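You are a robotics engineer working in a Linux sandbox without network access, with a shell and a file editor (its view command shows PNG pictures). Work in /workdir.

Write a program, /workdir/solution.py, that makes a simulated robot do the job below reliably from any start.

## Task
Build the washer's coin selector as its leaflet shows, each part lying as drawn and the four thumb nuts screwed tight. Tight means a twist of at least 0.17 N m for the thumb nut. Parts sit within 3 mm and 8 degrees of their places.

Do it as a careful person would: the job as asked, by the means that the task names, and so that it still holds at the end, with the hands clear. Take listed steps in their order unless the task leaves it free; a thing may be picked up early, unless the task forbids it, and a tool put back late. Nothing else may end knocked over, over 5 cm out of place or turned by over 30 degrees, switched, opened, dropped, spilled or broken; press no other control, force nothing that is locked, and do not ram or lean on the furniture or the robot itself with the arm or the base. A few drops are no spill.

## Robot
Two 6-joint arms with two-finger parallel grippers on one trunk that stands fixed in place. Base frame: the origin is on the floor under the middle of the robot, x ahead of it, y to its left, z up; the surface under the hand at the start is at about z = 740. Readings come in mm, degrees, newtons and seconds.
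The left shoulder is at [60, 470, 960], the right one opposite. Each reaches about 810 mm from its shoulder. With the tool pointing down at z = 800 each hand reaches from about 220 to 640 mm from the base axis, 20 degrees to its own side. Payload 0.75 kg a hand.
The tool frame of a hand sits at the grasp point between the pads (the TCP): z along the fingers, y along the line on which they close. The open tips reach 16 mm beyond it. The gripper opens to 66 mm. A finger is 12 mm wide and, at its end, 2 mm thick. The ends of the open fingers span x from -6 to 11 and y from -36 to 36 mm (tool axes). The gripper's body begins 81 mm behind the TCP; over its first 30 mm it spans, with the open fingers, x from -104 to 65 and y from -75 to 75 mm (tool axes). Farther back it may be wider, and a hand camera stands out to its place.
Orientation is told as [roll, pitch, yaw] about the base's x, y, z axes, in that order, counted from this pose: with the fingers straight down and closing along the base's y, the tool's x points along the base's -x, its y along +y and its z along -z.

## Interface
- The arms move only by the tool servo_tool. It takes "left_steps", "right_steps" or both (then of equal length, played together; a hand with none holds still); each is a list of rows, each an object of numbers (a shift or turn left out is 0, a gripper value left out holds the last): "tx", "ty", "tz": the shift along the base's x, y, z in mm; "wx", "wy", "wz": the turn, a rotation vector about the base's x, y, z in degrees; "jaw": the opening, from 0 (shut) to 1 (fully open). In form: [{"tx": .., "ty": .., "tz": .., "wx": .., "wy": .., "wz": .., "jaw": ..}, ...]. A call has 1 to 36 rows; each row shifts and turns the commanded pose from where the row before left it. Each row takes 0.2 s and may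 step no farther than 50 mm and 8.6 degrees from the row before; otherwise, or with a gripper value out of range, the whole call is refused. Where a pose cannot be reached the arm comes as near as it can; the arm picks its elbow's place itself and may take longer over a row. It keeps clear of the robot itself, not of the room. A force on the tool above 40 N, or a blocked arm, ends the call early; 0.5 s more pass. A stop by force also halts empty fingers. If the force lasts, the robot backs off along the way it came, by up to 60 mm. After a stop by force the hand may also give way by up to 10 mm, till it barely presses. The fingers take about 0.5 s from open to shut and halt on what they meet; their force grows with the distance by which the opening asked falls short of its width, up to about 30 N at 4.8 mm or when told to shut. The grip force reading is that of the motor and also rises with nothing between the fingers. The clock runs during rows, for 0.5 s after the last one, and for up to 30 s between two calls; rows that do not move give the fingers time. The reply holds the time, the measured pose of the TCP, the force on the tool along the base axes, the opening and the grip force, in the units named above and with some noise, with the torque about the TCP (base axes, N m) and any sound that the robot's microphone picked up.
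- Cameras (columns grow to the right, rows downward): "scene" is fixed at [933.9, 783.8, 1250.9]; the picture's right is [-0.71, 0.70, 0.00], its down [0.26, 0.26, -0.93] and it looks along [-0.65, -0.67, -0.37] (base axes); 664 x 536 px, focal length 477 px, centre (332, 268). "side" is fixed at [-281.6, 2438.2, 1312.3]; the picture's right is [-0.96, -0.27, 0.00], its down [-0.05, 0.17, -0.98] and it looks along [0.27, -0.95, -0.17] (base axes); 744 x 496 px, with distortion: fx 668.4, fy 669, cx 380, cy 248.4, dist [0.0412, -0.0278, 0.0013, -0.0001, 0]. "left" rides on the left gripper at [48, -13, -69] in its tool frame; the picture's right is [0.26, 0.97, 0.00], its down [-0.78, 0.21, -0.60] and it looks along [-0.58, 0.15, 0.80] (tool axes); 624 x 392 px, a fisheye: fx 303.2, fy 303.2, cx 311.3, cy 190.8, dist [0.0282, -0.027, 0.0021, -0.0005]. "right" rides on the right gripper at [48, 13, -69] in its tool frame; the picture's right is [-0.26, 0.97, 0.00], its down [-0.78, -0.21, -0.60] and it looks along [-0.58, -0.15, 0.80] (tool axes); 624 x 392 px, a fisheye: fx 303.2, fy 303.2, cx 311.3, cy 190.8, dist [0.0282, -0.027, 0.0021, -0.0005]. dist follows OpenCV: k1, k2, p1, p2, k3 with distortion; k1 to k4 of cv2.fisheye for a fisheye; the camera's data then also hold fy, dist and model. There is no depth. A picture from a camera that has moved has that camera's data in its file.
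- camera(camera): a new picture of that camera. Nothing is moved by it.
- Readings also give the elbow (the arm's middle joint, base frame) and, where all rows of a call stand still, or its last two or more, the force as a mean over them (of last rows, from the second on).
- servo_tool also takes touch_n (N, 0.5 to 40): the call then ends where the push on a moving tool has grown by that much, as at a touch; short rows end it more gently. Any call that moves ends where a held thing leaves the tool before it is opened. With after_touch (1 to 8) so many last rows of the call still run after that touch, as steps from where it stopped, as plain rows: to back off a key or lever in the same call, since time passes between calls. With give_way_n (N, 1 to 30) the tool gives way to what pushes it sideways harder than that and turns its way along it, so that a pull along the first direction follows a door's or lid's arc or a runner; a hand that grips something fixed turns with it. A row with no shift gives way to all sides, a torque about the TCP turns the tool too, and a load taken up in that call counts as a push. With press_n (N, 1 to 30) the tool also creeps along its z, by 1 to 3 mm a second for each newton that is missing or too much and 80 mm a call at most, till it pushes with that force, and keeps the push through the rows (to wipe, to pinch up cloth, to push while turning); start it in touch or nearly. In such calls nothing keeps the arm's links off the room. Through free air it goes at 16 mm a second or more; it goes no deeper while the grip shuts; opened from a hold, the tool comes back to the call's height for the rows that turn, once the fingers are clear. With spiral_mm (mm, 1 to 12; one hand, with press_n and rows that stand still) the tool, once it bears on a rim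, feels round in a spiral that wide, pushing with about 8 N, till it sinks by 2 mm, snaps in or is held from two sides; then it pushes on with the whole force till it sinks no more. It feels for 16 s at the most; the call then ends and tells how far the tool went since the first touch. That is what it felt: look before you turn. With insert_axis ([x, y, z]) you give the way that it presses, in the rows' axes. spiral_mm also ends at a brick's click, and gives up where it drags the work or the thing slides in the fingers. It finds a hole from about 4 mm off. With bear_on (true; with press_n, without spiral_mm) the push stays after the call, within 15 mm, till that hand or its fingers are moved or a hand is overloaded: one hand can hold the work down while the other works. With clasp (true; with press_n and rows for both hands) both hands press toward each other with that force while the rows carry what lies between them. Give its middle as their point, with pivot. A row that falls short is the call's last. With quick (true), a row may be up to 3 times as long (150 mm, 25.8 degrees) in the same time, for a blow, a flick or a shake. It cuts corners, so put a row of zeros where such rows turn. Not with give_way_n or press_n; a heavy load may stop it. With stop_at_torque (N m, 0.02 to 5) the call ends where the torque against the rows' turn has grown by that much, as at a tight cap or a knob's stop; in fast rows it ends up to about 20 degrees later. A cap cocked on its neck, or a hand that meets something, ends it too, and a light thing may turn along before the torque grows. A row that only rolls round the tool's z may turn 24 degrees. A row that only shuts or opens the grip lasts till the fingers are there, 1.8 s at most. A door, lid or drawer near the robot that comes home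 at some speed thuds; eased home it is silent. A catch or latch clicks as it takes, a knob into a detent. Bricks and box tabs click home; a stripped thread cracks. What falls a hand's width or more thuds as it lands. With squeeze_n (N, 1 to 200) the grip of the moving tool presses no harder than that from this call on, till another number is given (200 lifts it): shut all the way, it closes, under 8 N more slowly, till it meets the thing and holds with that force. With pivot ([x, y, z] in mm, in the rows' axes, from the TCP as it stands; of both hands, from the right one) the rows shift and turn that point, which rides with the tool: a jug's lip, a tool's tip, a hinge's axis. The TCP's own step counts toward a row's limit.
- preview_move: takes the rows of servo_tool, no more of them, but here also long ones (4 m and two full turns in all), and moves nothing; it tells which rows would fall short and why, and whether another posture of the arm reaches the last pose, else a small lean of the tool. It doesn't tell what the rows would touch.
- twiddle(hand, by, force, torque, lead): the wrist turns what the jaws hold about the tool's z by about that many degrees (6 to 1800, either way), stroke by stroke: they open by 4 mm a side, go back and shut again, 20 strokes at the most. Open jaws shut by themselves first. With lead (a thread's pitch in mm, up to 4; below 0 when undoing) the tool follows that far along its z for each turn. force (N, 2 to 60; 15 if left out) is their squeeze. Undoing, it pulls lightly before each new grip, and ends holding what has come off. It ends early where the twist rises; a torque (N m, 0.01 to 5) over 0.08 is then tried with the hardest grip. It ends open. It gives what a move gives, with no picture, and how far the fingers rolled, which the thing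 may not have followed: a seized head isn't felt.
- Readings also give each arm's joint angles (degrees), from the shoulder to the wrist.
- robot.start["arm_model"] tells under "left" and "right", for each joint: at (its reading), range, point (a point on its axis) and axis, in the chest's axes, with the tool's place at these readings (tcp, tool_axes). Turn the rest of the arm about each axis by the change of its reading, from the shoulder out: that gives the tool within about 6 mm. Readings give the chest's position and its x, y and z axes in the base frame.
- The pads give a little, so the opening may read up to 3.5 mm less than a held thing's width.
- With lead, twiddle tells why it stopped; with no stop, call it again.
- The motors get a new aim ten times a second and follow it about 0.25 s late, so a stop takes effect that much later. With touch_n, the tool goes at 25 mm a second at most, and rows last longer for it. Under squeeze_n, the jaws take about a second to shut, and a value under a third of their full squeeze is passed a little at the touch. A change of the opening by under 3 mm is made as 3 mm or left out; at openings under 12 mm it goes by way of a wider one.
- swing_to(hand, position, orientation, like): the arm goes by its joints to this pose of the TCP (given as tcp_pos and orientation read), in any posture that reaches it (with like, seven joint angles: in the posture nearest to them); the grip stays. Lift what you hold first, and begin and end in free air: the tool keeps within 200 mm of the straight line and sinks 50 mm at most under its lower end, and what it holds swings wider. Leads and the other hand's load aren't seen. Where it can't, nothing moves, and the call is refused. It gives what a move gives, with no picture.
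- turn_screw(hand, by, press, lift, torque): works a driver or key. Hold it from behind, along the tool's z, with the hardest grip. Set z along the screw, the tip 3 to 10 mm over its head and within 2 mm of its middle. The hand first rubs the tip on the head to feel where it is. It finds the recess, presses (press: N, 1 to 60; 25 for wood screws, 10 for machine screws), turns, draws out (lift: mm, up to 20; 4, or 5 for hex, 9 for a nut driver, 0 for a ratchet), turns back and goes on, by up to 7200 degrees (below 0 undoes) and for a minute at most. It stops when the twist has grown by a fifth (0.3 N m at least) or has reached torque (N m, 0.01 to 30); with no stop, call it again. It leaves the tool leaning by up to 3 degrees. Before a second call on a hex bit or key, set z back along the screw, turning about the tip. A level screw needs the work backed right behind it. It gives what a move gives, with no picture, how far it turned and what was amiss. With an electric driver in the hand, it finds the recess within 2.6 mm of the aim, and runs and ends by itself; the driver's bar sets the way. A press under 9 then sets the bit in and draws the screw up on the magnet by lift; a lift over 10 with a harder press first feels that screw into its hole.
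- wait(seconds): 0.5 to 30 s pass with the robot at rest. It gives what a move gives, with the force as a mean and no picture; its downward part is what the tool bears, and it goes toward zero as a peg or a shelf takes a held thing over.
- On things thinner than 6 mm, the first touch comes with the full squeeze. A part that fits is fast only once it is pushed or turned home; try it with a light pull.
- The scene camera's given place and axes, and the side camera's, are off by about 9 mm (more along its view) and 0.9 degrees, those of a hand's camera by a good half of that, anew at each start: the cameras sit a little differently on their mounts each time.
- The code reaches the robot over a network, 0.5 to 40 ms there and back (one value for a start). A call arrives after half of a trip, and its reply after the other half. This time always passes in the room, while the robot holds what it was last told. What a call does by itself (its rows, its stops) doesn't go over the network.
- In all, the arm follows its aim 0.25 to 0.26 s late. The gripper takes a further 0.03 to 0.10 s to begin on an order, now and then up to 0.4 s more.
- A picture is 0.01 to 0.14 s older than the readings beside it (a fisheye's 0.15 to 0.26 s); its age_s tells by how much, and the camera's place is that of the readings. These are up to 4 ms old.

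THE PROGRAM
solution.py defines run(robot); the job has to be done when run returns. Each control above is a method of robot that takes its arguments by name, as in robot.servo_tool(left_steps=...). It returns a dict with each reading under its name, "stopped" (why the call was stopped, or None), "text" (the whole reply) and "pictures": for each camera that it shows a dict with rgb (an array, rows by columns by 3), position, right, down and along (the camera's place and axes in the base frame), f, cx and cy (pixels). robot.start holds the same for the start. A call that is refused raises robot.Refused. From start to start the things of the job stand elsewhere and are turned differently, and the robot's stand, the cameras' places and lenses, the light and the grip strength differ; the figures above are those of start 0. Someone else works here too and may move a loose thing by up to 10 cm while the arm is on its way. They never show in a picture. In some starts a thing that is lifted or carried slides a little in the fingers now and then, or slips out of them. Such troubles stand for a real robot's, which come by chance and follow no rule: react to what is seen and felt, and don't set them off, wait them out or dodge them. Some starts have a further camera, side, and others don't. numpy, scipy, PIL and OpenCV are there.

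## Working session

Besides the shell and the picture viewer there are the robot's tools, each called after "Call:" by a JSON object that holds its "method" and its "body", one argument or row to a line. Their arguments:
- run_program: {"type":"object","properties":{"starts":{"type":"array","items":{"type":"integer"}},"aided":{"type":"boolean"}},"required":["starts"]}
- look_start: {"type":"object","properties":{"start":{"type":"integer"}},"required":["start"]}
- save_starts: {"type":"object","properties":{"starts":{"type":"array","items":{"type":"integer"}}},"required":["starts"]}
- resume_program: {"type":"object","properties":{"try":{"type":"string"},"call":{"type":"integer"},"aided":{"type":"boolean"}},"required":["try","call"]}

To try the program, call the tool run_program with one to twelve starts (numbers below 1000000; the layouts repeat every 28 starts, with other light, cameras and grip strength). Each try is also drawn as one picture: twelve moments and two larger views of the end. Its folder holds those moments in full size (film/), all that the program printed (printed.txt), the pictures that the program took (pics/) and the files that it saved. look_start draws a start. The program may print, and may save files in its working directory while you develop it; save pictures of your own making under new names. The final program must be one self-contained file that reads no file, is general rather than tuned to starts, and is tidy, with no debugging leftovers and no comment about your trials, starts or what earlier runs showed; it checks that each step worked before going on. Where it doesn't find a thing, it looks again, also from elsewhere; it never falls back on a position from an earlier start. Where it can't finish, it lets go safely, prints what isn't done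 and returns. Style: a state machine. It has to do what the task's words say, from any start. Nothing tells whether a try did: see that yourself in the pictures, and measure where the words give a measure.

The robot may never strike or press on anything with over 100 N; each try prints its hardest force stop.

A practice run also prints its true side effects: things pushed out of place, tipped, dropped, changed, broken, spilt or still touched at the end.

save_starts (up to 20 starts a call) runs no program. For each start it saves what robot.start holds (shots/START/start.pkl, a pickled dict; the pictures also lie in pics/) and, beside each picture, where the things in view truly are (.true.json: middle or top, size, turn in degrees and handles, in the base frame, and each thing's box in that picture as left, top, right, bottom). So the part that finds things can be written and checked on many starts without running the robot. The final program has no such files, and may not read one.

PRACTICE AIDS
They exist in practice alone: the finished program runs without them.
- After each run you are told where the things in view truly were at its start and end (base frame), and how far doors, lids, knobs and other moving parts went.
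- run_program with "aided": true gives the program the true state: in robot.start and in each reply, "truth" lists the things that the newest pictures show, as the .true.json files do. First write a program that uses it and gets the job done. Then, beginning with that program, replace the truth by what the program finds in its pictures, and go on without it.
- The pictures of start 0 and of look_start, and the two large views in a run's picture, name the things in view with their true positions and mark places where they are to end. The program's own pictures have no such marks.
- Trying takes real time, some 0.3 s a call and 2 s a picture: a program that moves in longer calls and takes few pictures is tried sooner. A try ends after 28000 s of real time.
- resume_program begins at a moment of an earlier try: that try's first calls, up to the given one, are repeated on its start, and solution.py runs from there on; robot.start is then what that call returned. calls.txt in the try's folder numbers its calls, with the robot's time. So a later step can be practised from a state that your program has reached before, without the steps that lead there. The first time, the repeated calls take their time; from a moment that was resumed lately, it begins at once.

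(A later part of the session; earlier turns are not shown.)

```bash
cd /workdir && ls && wc -l src/*.py && python3 dg.py 030 | cut -c1-260 | head -150
```

```text
Vs.pkl
Vs2.pkl
Vs3.pkl
an1.py
an2.py
an3.py
an4.py
an5.py
an6.py
an7.py
an8.py
an9.py
ba2.py
ba_finger.py
ba_parts.py
ba_plate.py
ba_plate2.py
base_exp.py
build.py
cam.py
dev.py
dg.py
ed.py
exp1.py
exp1a.py
exp2.py
exp3.py
exp4.py
exp5.py
exp6.py
harness.py
kin.py
lib0.py
mock.py
old_d_arm.py
pics
places.pkl
q.py
rec.pkl
runs
shots
show.sh
solution.py
src
src_bak1
src_bak2
start0
sv.py
t1.py
t10.py
t11.py
t12.py
t13.py
t14.py
t15.py
t16.py
t17.py
t18.py
t19.py
t2.py
t20.py
t21.py
t22.py
t23.py
t3.py
t4.py
t5.py
t6.py
t7.py
t8.py
t9.py
tints.pkl
tr.py
truth_tab.py
vk.py
vq.py
vw.py
vz.py
x.py
   252 src/a_geometry.py
   182 src/b_models.py
   182 src/c_vision.py
   284 src/d_arm.py
   119 src/e_calibration.py
   195 src/f_world.py
   342 src/g_plans.py
   256 src/h_finding.py
   580 src/i_job.py
  2392 total
030_start1 (1488) SURVEY |71 roller R5/5 p-3 C.71 |105 shortr R0/0 seen0.43 p-5 C.90 |130 longra R20/20 p-5 C.87 |167 anvil R15/19 p-4 C.88 |195 magnet R14/15 p-3 C.71(z0.6,xy1.1,a8) C.75(z0.4,xy1.0,a8) C.72(z0.3,xy0.9,a7) [233! not home] |233 magnet R>17/9 GR

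030_start12 (476) SURVEY |71 roller R24/25 p-4 C.85 |108 shortr R20/20 p-5 C.93 |142 longra L>25/27 SET_DOW |165 longra L10/10 p-4 C.91 |193 anvil R15/15 p-4 C.87 |229 magnet R35/35 seen0.49 p-1(2.1) p-1(3.1) P-2(1.5) P-2(2.5) P-1(2.6) [298 servo_tool the righ

030_start14 (444) SURVEY SEARCHx3 |84 roller R4/5 p-3 C.84 |122 shortr R1/0 p-3 C.91 |156 longra R20/20 seen0.07 SEARCH |164 longra R20/20 p-4 C.87 |201 anvil R0/0 p-4 C.85 |238 magnet R12/13 p-3 C.64(z0.9,xy0.5,a11) C.62(z0.9,xy0.4,a11) C.62(z0.8,xy0.5,a11) [

030_start17 (1092) SURVEY SEARCHx2 [79! aside magnet [623.6   24.7  746.19] 13.34] seen0.13 SEARCH |88 roller R25/25 p-5 C.80 |126 shortr R15/15 p0(1.0) p-0(0.8) P-2 C.90 |180 longra R35/35 p-0(2.6) p-0(2.7) P-0(1.9) P0(2.9) P-5 C.87 |257 anvil L>25/9 |260 anv

030_start2 (350) SURVEY |71 roller R25/25 p0(0.3) p-1(0.4) P-1(0.4) P-1(0.6) P-6 C.78 |142 shortr R15/15 p-5 C.93 |179 longra L10/10 p-0(1.9) p-9 C.92 |220 anvil R15/15 p-2(0.5) p-4 C.85 |254 magnet L15/15 p-1(0.8) p-4 C.69(z-0.1,xy0.3,a4) |294 wedge R>31/52 S

030_start21 (1390) SURVEY |71 roller R4/5 p-5 C.73 |109 shortr R0/0 p-1(0.9) p-9 C.87 |145 longra R>35/35 near0.36 near0.37 SET_DOW |170 longra R15/15 p-11 C.82 |208 anvil R0/0 [219 servo_tool stopped in row 5 (right hand): the held thing left the tool; ] SLIP

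030_start24 (482) SURVEY [71! aside nut [579.71  19.72 758.61] 5.31] s0.4 SET_DOW |95 roller R15/15 seen0.07 SEARCHx2 |109 roller R>20/37 seen0.32 SEARCH |117 roller R5/5 p-4 C.80 |149 shortr R10/10 p-4 C.91 |177 longra R20/20 p-5 C.87 |216 anvil L>17/15 [226!

030_start4 (1358) SURVEY SEARCH |75 roller R34/35 p-7 C.76 |112 shortr R30/30 p-5 C.94 |140 longra L28/25 p-4 C.82 |180 anvil R25/25 p-6 C.87 |212 magnet L10/10 p-2(0.7) p-4 C.59(z-0.4,xy0.8,a5) |249 wedge L0/0 p-2 C.74 |286 switch R>35/23 SET_DOW |307 switch 
```

```bash
cd /workdir && cat src/i_job.py
```

```text
# ------------------------------------------------------------------------------------------------ the job

NEAR_VIEWS = [(290, 20), (430, 20), (430, 180), (290, 180), (290, 340), (430, 340), (430, 500), (290, 500)]
FAR_VIEWS = [20, 180, 340, 500]
# Views of the plate for calibration: the tool's turn, its least lean, its distance, and the aim's offset.
PLATE_VIEWS = [(0, 0, 130, 0, 0), (80, 0, 110, 0, 0), (-80, 0, 110, 0, 0), (0, 30, 100, 0, 0), (0, -10, 80, -20, 60)]
# Tries at getting a part in: by how much it is shifted from where it seems to belong, or None for feeling round.
PECKS = [0, 0, None, 1, -1, None, 2, -2]
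PITCH, TIGHT_TWIST, AMPLE_TWIST = 1.0, 0.175, 0.25


class PlateLost(Exception):
    """The plate is not where it was."""


class Screwing:
    """The work on one nut. It was last seen `offset` from its stud's known place, and `running` holds the twists that
    were read while it turned freely."""

    def __init__(self, stroke):
        self.stroke, self.offset, self.running = stroke, np.zeros(3), []
        self.early_stops = self.firm_passes = 0


class Job:
    """The state machine. Each state is a method that returns the next state, or None at the end."""

    def __init__(self, robot):
        self.arms = [Arm(robot, side) for side in ("left", "right")]
        self.world = World(Calibration(self.arms))
        self.leads, self.last_place, self.doubts, self.is_inspected = [], None, [], False
        self.arm = self.thing = self.seat = self.move = self.stance = self.goal = self.target = self.screwing = None
        self.counts = Counter()

    def run(self, state):
        while state:
            note("==", state.__name__, getattr(getattr(self.thing, "kind", None), "name", ""), getattr(self.arm, "side", ""))  #D
            checkpoint(self, state)  #D
            try:
                state = state()
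            except Slipped:
                state = self.slipped
            except Hindered as error:
                note("hindered", error)  #D
                state = self.hindered
            except PlateLost:
                state = self.find_plate

    def too_often(self, what, limit):
        self.counts[what] += 1
        return self.counts[what] > limit

    # ---- moving and looking

    def park(self, arm):
        self.steer(arm, pose(TOOL_DOWN, (300, 430 * arm.sign, 940)))

    def steer(self, arm, T, opening=None):
        """Travels to T, by way of stops nearer to the shoulder if the straight route would graze a wall."""
        def drawn_in(T, mm):
            return shifted(T, mm * unit((arm.shoulder - T[:3, 3]) * [1, 1, 0]))

        def gap(stops):
            points = np.r_[GRIPPER_CORNERS, arm.load.corners] if arm.load else GRIPPER_CORNERS
            return min(self.world.wall_gap(carry(arm.pose_at(joints), points)) for joints in arm.route(stops))

        ways = [[T]] + [[drawn_in(arm.tool, mm), drawn_in(T, mm), T] for mm in (50, 100)]
        arm.travel(*(ways[0] if self.world.mat is None else max(ways, key=lambda stops: min(round(gap(stops)), 15))), opening=opening)

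    def go(self, arm, T, opening=None):
        for other in self.arms:
            if other is not arm and other.tool[1, 3] * other.sign < 380:
                self.park(other)
        self.arm = arm
        self.steer(arm, T, opening)

    def look(self):
        return self.arm.look(self.world.blockers())

    def come_down(self, T):
        return self.arm.come_down(T, self.world.blockers())

    def view(self, arm, target, distance, turn=0.0, least_lean=-15):
        self.go(arm, viewpoint(arm, np.asarray(target, float), distance, turn, least_lean), None if arm.load else FULL_OPENING)
        return self.look()

    def nearest_arm(self, place):
        return min(self.arms, key=lambda arm: np.linalg.norm(arm.shoulder - place))

    def sight_plate(self, picture):
        """Finds the plate in a near picture and learns from it. Returns its pose as this posture of the arm has it."""
        world = self.world
        prior = stiffness([0.3, 0.3, 0.6], [1.5, 1.5, 0.7])
        fit = fit_pose(PLATE, [picture], picture.best_shift(PLATE, world.plate, 6)[1], prior, expected=world.plate)
        if fit.score < 0.45:
            moved = search_plate(picture, world.plate, 6, 10)
            fit = moved if moved.score > fit.score + 0.04 else fit
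        step = step_between(world.plate, fit.T)
        note("  sight", fit.score, fit.count, step)  #D
        keep("plate", picture, [("plate", fit.T)])  #D
        if fit.score < 0.38:
            raise PlateLost
        if np.linalg.norm(step[3:5]) > 3 or abs(step[2]) > 1.5:
            world.calibration.loosen()
        world.calibration.add(picture, fit)
        return picture.arm.pose_at(picture.joints) @ inverse(picture.tool) @ fit.T

    def on_plate(self, picture):
        """The picture, told in the frame of the plate that it shows."""
        back = inverse(self.sight_plate(picture))
        picture.locate()
        return picture.placed(back @ picture.camera, [(shape, back @ T, margin) for shape, T, margin in picture.blockers])

    def side_view(self, seat, pictures):
        """One more picture of a seat, from a direction as unlike those of the others as the arm allows."""
        arm, target = self.arm, (self.world.plate @ seat)[:3, 3]
        known = [self.world.plate[:3, :3] @ (picture.eye - seat[:3, 3]) for picture in pictures]
        tools = [viewpoint(arm, target, 80, turn, lean) for turn in (-70, 0, 70) for lean in (0, 20)]
        self.go(arm, max(tools, key=lambda tool: min(angle((tool @ arm.mount)[:3, 3] - target, way) for way in known)))
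        return self.on_plate(self.look())

    def sight_load(self, picture):
        """Finds how the part lies in the fingers, also if it has slid. Returns whether it was seen."""
        load, tool = picture.arm.load, picture.tool
        kind = load.thing.kind

        def fitted(T, looseness):
            prior = stiffness([1.0, 2.0 * looseness, 1.0], [1.2 * looseness, 0.4, looseness], tool[:3, :3])
            return fit_pose(kind.shape, [picture], tool @ T, prior, (5, 3, 2))

        fit = fitted(load.anchor, 1.0)
        if fit.score < 0.5:
            starts = [shifted(turned(load.anchor, [0, tip, skew], PAD), [x, 0, z]) for tip in range(-30, 31, 10)
                      for skew in ([0] if kind.is_round else [0, -8, 8]) for x in range(-6, 7, 3) for z in range(-4, 9, 4)]
            starts.sort(key=lambda T: -picture.best_shift(kind.shape, tool @ T, 4)[0])
            slid = max((fitted(T, 2.0) for T in starts[:8]), key=lambda fit: fit.score)
            note("! slid?", fit.score, slid.score, step_between(load.anchor, inverse(tool) @ slid.T))  #D
            if slid.score > max(fit.score + 0.12, 0.55):
                fit, load.anchor = slid, inverse(tool) @ slid.T
        note("  load", fit.score, fit.weakest, step_between(load.anchor, inverse(tool) @ fit.T), (inverse(tool) @ fit.T)[:3, 3])  #D
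        keep("load", picture, [(kind, fit.T)])  #D
        if fit.score > 0.4:
            load.T = inverse(tool) @ fit.T
        picture.blockers.append((kind.shape, tool @ load.T, 1.0))
        return fit.score > 0.4

    def aim(self, picture):
        """From a picture of the load and the plate: the tool's pose at which the load would be in its seat."""
        self.sight_load(picture)
        return self.sight_plate(picture) @ self.goal @ inverse(self.arm.load.T)

    def let_go(self, opening):
        """Opens the fingers and draws them back."""
        arm = self.arm
        arm.load = None
        arm.set_opening(opening)
        arm.follow(arm.line(shifted(arm.tool, HOVER * way_up(arm.tool)), 6.0), FULL_OPENING, at_end=True)

    # ---- states: taking stock

    def survey(self):
        """Looks over the bench, calibrates both arms on the plate, and finds the parts."""
        world, pictures = self.world, []
        if self.too_often("survey", 3):
            return self.finish
        shift = 25 * (self.counts["survey"] - 1)
        for arm in self.arms:
            taken = [self.view(arm, (x + shift, (y + shift) * arm.sign, MAT), 170) for x, y in NEAR_VIEWS]
            if not find_mount(arm, taken):
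                return self.survey
            pictures += taken
        guess = max((guess_plate(picture.locate()) for picture in pictures if abs(picture.eye[1]) < 330), key=lambda found: found[0])[1]
        far = []
        for arm in sorted(self.arms, key=lambda arm: -arm.sign * guess[1, 3]):
            for turn, lean, distance, x, y in PLATE_VIEWS:
                picture = self.view(arm, guess[:3, 3] + [x, y * arm.sign, 0], distance, turn, lean)
                is_first = not world.calibration.counts[arm.side]
                fit = search_plate(picture, guess_plate(picture)[1] if is_first else guess, 8 if is_first else 4, 12)
                note("  plate", fit.score, fit.count, step_between(guess, fit.T))  #D
                if fit.score > 0.45:
                    world.calibration.add(picture, fit)
                    guess = world.plate
            if world.calibration.counts[arm.side] < 3:
                return self.survey
            far += [self.view(arm, (guess[0, 3] + 110, y * arm.sign, MAT), 170, 0, 10) for y in FAR_VIEWS]
        pictures = [picture.locate() for picture in pictures + far]
        world.mat = find_mat(pictures)
        if world.mat is None:
            return self.survey
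        world.leaflet = find_leaflet(world.mat, [picture for picture in pictures[-len(far):] if abs(picture.eye[1]) < 300])
        for picture in pictures:
            picture.blockers += world.blockers()
        self.leads = take_stock(world, pictures)
        return self.choose

    def search(self):
        """Looks for a missing part: round where it was last, closely at doubtful finds, then all over the bench."""
        world = self.world
        self.leads = [lead for lead in self.leads if world.missing(lead.kind) and not world.explains(lead.T[:3, 3])]
        if self.last_place is not None:
            place, self.last_place = self.last_place, None
            pictures = [self.view(self.nearest_arm(place), place, 150, turn) for turn in (0, 60, -60)]
            self.leads += take_stock(world, pictures, with_plate=world.plate_depth(place) > -20)
        elif self.leads:
            place = max(self.leads, key=lambda lead: lead.score).T[:3, 3]
            take_stock(world, [self.view(self.nearest_arm(place), place, 85, turn) for turn in (-30, 30)], near=place)
            self.leads = [lead for lead in self.leads if np.linalg.norm(lead.T[:3, 3] - place) > 25]
        elif not any(map(world.missing, KINDS)):
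            return self.choose
        elif self.too_often("sweep", 4):
            return self.finish
        else:
            turn = 35 * (-1) ** self.counts["sweep"]
            spots = level_grid(world.mat, np.arange(-480, 481, 160), (-130, 10, 150)).reshape(-1, 3)
            pictures = [self.view(self.nearest_arm(spot), spot, 170, turn) for spot in spots]
            self.leads = take_stock(world, pictures, with_plate=self.counts["sweep"] > 1)
        return self.choose

    def find_plate(self):
        """Finds the plate again after it has moved."""
        world = self.world
        if self.too_often("plate lost", 8):
            return self.finish
        for turn in (0, 50, -50):
            picture = self.view(self.arm, world.plate[:3, 3], 140, turn).locate()
            rough = max((search_plate(picture, guess, 8, 12) for guess in (world.plate, guess_plate(picture)[1])),
                        key=lambda fit: fit.score)
            fit = fit_pose(PLATE, [picture.locate(world.fitted_blockers(rough.T))], rough.T, stiffness(3, 10))
            note("  plate", fit.score, fit.count, step_between(world.plate, fit.T))  #D
            if fit.score > 0.42:
                world.calibration.loosen()
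                world.calibration.add(picture, fit)
                return self.carry if self.arm.load else self.choose
        return self.find_plate

    # ---- states: moving a part

    def choose(self):
        """Takes up the leaflet's next open step, and plans a part's next move."""
        world = self.world
        if self.doubts:
            self.thing = self.doubts[-1]
            place = world.pose_of(self.thing)[:3, 3]
            arm = self.nearest_arm(place)
            self.go(arm, viewpoint(arm, place, 70))
            return self.check
        for self.thing in world.slack_nuts():
            return self.start_nut
        if self.last_place is not None or any(world.missing(lead.kind) for lead in self.leads):
            return self.search
        kinds = next((step for step in LEAFLET_STEPS if any(map(world.open_seats, step))), [])
        if kinds in ([], [COVER]) and not self.is_inspected:
            return self.inspect
        for thing in [thing for thing in world.things if thing.seat is None and thing.kind not in kinds]:
            if not self.too_often(("vetted", thing), 3):
                if gets_hemmed_in(world, self.arms, thing) and self.plan_aside(thing):
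                    return self.approach
                self.counts["vetted", thing] += 3
        for kind in kinds:
            if world.missing(kind):
                return self.search
            for self.thing, self.seat in pairings(world, self.arms, kind):
                self.move = plan_move(world, self.arms, self.thing, self.seat, 5.0 * (1 + self.counts["relay", id(self.seat)]))
                if self.move:
                    note("  plan", kind.name, self.move.arm.side, "cost", self.move.cost, "seat" if self.move.to_seat else "relay", "leans", lean_of(self.move.pick.tool), lean_of(self.move.place.tool), "width", self.move.hold.grip.width, self.thing.T[:3, 3])  #D
                    return self.finish if self.too_often(("move", id(self.seat)), 14) else self.approach
        return self.make_way if kinds else self.finish

    def plan_aside(self, thing):
        """Plans to lay a part elsewhere before its turn. Returns whether there is a way."""
        self.thing, self.seat = thing, self.world.open_seats(thing.kind)[0]
        self.move = plan_relay(self.world, self.arms, thing)
        note("! aside", thing.kind.name, thing.T[:3, 3], self.move and self.move.cost)  #D
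        return self.move is not None

    def make_way(self):
        """There is no way to take the part: looks at it anew, and if that does not help, takes a neighbour away."""
        world, thing = self.world, self.thing
        note("! no plan", thing.kind.name, thing.T[:3, 3], angle(thing.T[:3, 2], EZ))  #D
        if self.too_often(("no way", thing.kind), 5):
            return self.finish
        if self.counts["no way", thing.kind] % 2 == 0:
            neighbours = [other for other in world.things if other is not thing and other.seat is None]
            for other in sorted(neighbours, key=lambda other: np.linalg.norm(other.T[:3, 3] - thing.T[:3, 3])):
                if overlap(world, thing, other, 40) and self.plan_aside(other):
                    return self.approach
        self.leads.append(thing)
        world.things.remove(thing)
        return self.search

    def approach(self):
        """Hovers over the part and makes sure that it lies as planned."""
        thing, pick = self.thing, self.move.pick
        self.go(self.move.arm, shifted(pick.tool, HOVER * way_up(pick.tool)), min(pick.opening + 16, FULL_OPENING))
        picture = self.look()
        seen = find_again(self.world, thing, picture)
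        note("  seen", seen.score, step_between(thing.T, nearest_twin(thing.kind, seen.T, thing.T)))  #D
        keep("seen", picture, [(thing.kind, seen.T)])  #D
        if seen.score < 0.4:
            return self.lose()
        change = self.correct(seen.T)
        return self.grasp if np.linalg.norm(change[:3]) < 10 and np.linalg.norm(change[3:]) < 16 else self.choose

    def correct(self, T):
        """Takes T as the part's pose, and lets the planned pick follow. Returns the change."""
        old, new = self.thing.T, nearest_twin(self.thing.kind, T, self.thing.T)
        self.thing.T, self.move.pick.tool = new, new @ inverse(old) @ self.move.pick.tool
        return step_between(old, new)

    def lose(self):
        self.world.things.remove(self.thing)
        self.last_place = np.r_[self.thing.T[:2, 3], MAT]
        return self.choose

    def grasp(self):
        """Lines the fingers up over the part, goes down round it, shuts them, lifts it and checks that it is held."""
        arm, thing, pick, grip = self.arm, self.thing, self.move.pick, self.move.hold.grip
        kind, up = thing.kind, way_up(pick.tool)
        tips = carry(pick.tool, fingers(round(pick.opening)).corners)[:, 2].min()
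        above = (carry(thing.T, kind.shape.corners)[:, 2].max() + 3 - tips) / up[2]
        arm.follow(arm.line(shifted(pick.tool, (above + 8) * up), 8.0), pick.opening)
        for height in (above, 0, 0, 0):
            picture = self.come_down(shifted(pick.tool, height * up))
            start = picture.best_shift(kind.shape, thing.T, 8)[1]
            fit = fit_pose(kind.shape, [picture], start, stiffness([1.5, 1.5, 4], [2, 2, 1.2]), (4, 3, 2), thing.T)
            note("  near", fit.score, fit.weakest, step_between(thing.T, fit.T))  #D
            keep("near", picture, [(kind, fit.T)])  #D
            is_blocked = arm.tool[2, 3] > pick.tool[2, 3] + height + 5 and not height
            if fit.score < 0.3 or is_blocked:
                return self.give_up_hold
            self.correct(fit.T)
            if not height and arm.miss(pick.tool) < 2.0:
                break
        before = arm.tool
        arm.shut()
        note("  grip", arm.opening, "of", grip.width, arm.reply[arm.side + "_finger_force"], step_between(before, arm.tool))  #D
        if not -4 < arm.opening - grip.width < 2.5:
            return self.give_up_hold
        arm.load = Load(thing, grip, pinched(kind, grip, inverse(before) @ thing.T))
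        arm.rise(30)
        self.sight_load(self.look())
        arm.load.anchor = arm.load.T
        return self.carry

    def give_up_hold(self):
        note("! give up hold")  #D
        self.thing.failed_holds.append(self.move.hold)
        self.arm.trim = None
        self.let_go(self.move.pick.opening)
        return self.choose

    def carry(self):
        """Plans where the part goes, as it now lies in the fingers."""
        world, arm, thing = self.world, self.arm, self.thing
        held = arm.load.T
        self.stance = self.move.to_seat and seat_site(world, arm, thing, [Hold(arm.load.grip, inverse(held))], self.seat).best(0, 60)
        if not self.stance:
            return self.set_down
        self.goal = inverse(world.plate) @ self.stance.tool @ held
        self.go(arm, shifted(self.stance.tool, (thing.kind.catch + 14) * EZ))
        self.target = self.aim(self.look())
        return self.carry if self.has_pivoted(held) and not self.too_often("peck", len(PECKS)) else self.insert

    def set_down(self):
        """Lays the part on the mat, or else back where it was."""
        world, arm, thing = self.world, self.arm, self.thing
        hold = Hold(arm.load.grip, inverse(arm.load.T))
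        self.counts["relay", id(self.seat)] += 1
        self.counts["peck"] = 0
        poses, costs = resting_places(world, self.arms, thing, self.seat)
        self.stance = (poses and floor_site(world, arm, thing, [hold], poses, costs).best(0, NO_WAY)
                       or Stance(thing.T @ hold.tool, self.move.pick.opening, 0.0))
        T = self.stance.tool
        self.go(arm, shifted(T, 12 * EZ))
        self.come_down(shifted(T, 3 * EZ))
        arm.lower(shifted(T, -EZ), 1.5)
        part = arm.tool @ arm.load.T
        thing.T = settled(thing.kind, part, float(world.floor(part[:3, 3])))
        self.let_go(self.stance.opening)
        return self.choose

    def insert(self):
        """Lines the part up just over its pins, studs or pocket, and tries whether it goes in."""
        arm, kind = self.arm, self.thing.kind
        if self.too_often("peck", len(PECKS)):
            self.thing.failed_holds.append(self.move.hold)
            return self.set_down
        shift, held = PECKS[self.counts["peck"] - 1], arm.load.T
        offset = (shift or 0) * unit(np.cross(arm.tool[:3, 1], EZ)) + kind.catch * EZ
        for tolerance in (0.5, 0.5, 0.6, 0.7, 0.9):
            self.target = self.aim(self.come_down(shifted(self.target, offset + 2.5 * EZ)))
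            if self.has_pivoted(held):
                return self.carry
            if arm.miss(shifted(self.target, offset + 2.5 * EZ)) < tolerance:
                break
        entered = shifted(self.target, offset - 4.5 * EZ)
        feels = shift is None and kind.catch <= PIN_TOP
        for attempt in (lambda: arm.dip(entered), arm.feel_for_hole if feels else lambda: arm.lower(entered, 2.5)):
            attempt()
            way_home = (self.aim(self.look()) @ arm.load.T - arm.tool @ arm.load.T)[:3, 3]
            note("  peck" if self.counts["peck"] == 1 else "! peck", shift, -way_home, "catch", kind.catch)  #D
            if self.has_pivoted(held):
                return self.carry
            if -way_home[2] < kind.catch - 2.2:
                self.target = pose(entered[:3, :3], arm.tool[:3, 3] + way_home)
                return self.put_home
        arm.rise(8)
        return self.insert

    def has_pivoted(self, held):
        return np.linalg.norm(step_between(held, self.arm.load.T)[:3]) > 6

    def put_home(self):
        """Slides the part down into its seat and lets go."""
        self.arm.lower(shifted(self.target, self.thing.kind.short_of_seat * EZ), 3.0)
        note("  home", step_between(self.target, self.arm.tool))  #D
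        self.thing.seat, self.is_inspected, self.counts["peck"] = self.seat, False, 0
        self.doubts.append(self.thing)
        self.let_go(self.stance.opening)
        return self.check

    def check(self):
        """Looks from several sides whether a part sits in its seat. If not, it counts as loose again."""
        world, thing = self.world, self.thing
        pictures = [self.on_plate(self.look())]
        for _ in range(3):
            pictures.append(self.side_view(thing.seat, pictures))
            found = find_at_seat(world, thing, pictures)
            note("  CHECK", thing.kind.name, len(pictures), found.score, step_between(thing.seat, found.T))  #D
            [keep("check", picture, [(thing.kind, found.T)]) for picture in pictures[-2 + (len(pictures) > 2):]]  #D
            if is_home(thing, found):
                break
        self.doubts.remove(thing)
        thing.is_tight &= is_home(thing, found)
        if is_home(thing, found):
            height = found.T[2, 3] - thing.seat[2, 3]
            thing.height = height if abs(height - thing.height) > 1.5 else thing.height
            return self.choose
        note("! not home")  #D
        thing.seat, thing.T, thing.height = None, world.plate @ found.T, thing.kind.short_of_seat
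        return self.choose if found.score > 0.42 else self.lose()

    def inspect(self):
        """Before the cover goes on, and at the end: looks whether what was fitted still sits."""
        world, pictures = self.world, []
        for arm in self.arms:
            target = world.plate[:3, 3] + 45 * arm.sign * EY
            pictures += [self.on_plate(self.view(arm, target, 105, turn, lean)) for turn, lean in ((-50, 0), (50, 15))]
        for thing in world.uncovered():
            if thing.seat is not None:
                found = find_at_seat(world, thing, pictures)
                note("  INSPECT", thing.kind.name, found.score, step_between(thing.seat, found.T))  #D
                self.doubts += [] if is_home(thing, found) else [thing]
        self.is_inspected = True
        return self.choose

    # ---- states: screwing a nut down

    def start_nut(self):
        """Plans the strokes that turn the nut."""
        self.screwing = Screwing(plan_stroke(self.world, self.arms, self.thing))
        if not self.screwing.stroke or self.too_often(("start nut", id(self.thing.seat)), 6):
            return self.finish
        note("! stroke", self.screwing.stroke.arm.side, self.screwing.stroke.span, lean_of(self.screwing.stroke.tool))  #D
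        return self.turn_nut

    def grip_nut(self):
        """Shuts the fingers on the nut's rim. Returns the nut's middle, or None if it is not there."""
        world, nut, screwing, arm = self.world, self.thing, self.screwing, self.screwing.stroke.arm
        rise = np.clip(nut.height, 0, NUT.short_of_seat) * EZ
        middle, T = shifted(world.pose_of(nut), rise), shifted(world.plate @ screwing.stroke.tool, rise + 0.5 * EZ)
        self.go(arm, shifted(T, screwing.offset + 14 * EZ), Stroke.OPENING)
        for _ in range(4):
            picture = arm.come_down(shifted(T, screwing.offset), world.blockers(without=nut))
            expected = shifted(middle, screwing.offset)
            start = along_ray(picture, picture.best_shift(NUT.shape, expected, 6)[1], middle[2, 3])
            fit = fit_pose(NUT.shape, [picture], start, stiffness(0.5, [2, 2, 0.4]), (4, 3, 2), expected)
            note("  nut", fit.score, fit.T[:3, 3] - middle[:3, 3], "height", nut.height)  #D
            keep("nut", picture, [(NUT, fit.T)])  #D
            screwing.offset = (fit.T - middle)[:3, 3] * [1, 1, 0]
            if fit.score < 0.25 or np.linalg.norm(screwing.offset) > 5:
                return None
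            if arm.miss(shifted(T, screwing.offset)) < 1.3:
                break
        arm.shut()
        note("  nutgrip", arm.opening, arm.reply[arm.side + "_finger_force"], step_between(shifted(T, screwing.offset), arm.tool))  #D
        return middle[:3, 3] + screwing.offset if 21 < arm.opening < 27 else None

    def release_nut(self):
        if self.arm.opening < 20:
            self.arm.relax()
            self.arm.rise(20)
        self.arm.set_opening(Stroke.OPENING)

    def doubt_nut(self):
        note("! doubt nut", self.thing.height)  #D
        self.doubts.append(self.thing)
        self.release_nut()
        return self.choose

    def turn_nut(self):
        """Turns the nut down by one stroke. It is seated when it gets stiff near the end of its thread."""
        nut, screwing, middle = self.thing, self.screwing, self.grip_nut()
        arm = self.arm
        if middle is None or screwing.early_stops > 3:
            return self.doubt_nut
        nut.height -= PITCH * max(8, arm.screw(arm.tool, middle, np.arange(8, screwing.stroke.span + 1, 8), 0.12)) / 360
        is_stiff = bool(arm.reply["stopped"])
        note("  turned", nut.height, "twist", arm.twist, "open", arm.opening, arm.reply[arm.side + "_force"])  #D
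        screwing.running += [] if is_stiff or nut.height < 0.5 else [arm.twist]
        screwing.early_stops += is_stiff
        self.release_nut()
        return self.nip_up if nut.height < (2.5 if is_stiff else -0.4) else self.turn_nut

    def nip_up(self):
        """Turns the nut on in small steps and reads the twist, until that is ample or the fingers have slipped."""
        nut, screwing, middle = self.thing, self.screwing, self.grip_nut()
        arm = self.arm
        if middle is None:
            return self.doubt_nut
        start, friction, twists = arm.tool, np.median(screwing.running + [0.07]), []
        for turn in np.arange(2.5, 46, 2.5):
            arm.screw(start, middle, [turn], 1.0)
            twists.append(arm.twist - friction)
            if sum(twist > AMPLE_TWIST for twist in twists) > 1 or arm.opening < 20:
                break
        note("! nip", nut.height, "friction", friction, "max", max(twists))  #D
        note("  twists", np.array(twists), arm.opening)  #D
        self.release_nut()
        screwing.firm_passes += sum(twist > TIGHT_TWIST for twist in twists) > 1
        if screwing.firm_passes > 1:
            nut.is_tight, nut.height, self.is_inspected = True, 0.0, False
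            arm.rise(30)
            return self.choose
        if self.too_often(("nip up", id(nut.seat)), 12):
            return self.finish
        if max(twists) > 0.1:
            return self.nip_up
        nut.height = max(nut.height, 0.5)
        return self.turn_nut

    # ---- states: troubles and the end

    def slipped(self):
        """The part has fallen: it is looked for below the fingers."""
        arm = self.arm
        note("! slipped")  #D
        self.thing.T, arm.load, self.counts["peck"] = arm.tool @ arm.load.T, None, 0
        arm.rise(30)
        return self.lose()

    def hindered(self):
        """Backs away from what stopped the arm."""
        if self.too_often("hindered", 10):
            return self.finish
        arm = self.arm
        arm.relax()
        if not arm.load and arm.opening < Stroke.OPENING - 2:
            arm.set_opening(arm.opening + 6)
        arm.rise(25)
        return self.carry if arm.load else self.choose if self.world.mat is not None else self.survey

    def finish(self):
        """Lays down what is held, takes the hands away and tells what is not done."""
        world = self.world
        if not self.too_often("finish", 2):
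            if self.arm.load:
                self.set_down()
            for arm in sorted(self.arms, key=lambda arm: arm is not self.arm):
                self.park(arm)
        undone = [f"{kind.name} not fitted" for kind in KINDS for _ in world.open_seats(kind)]
        undone += ["nut not tight" for _ in world.slack_nuts()]
        print("Not done: " + ", ".join(undone) if undone else "The coin selector is built.")


def run(robot):
    job = Job(robot)
    job.run(job.survey)
```

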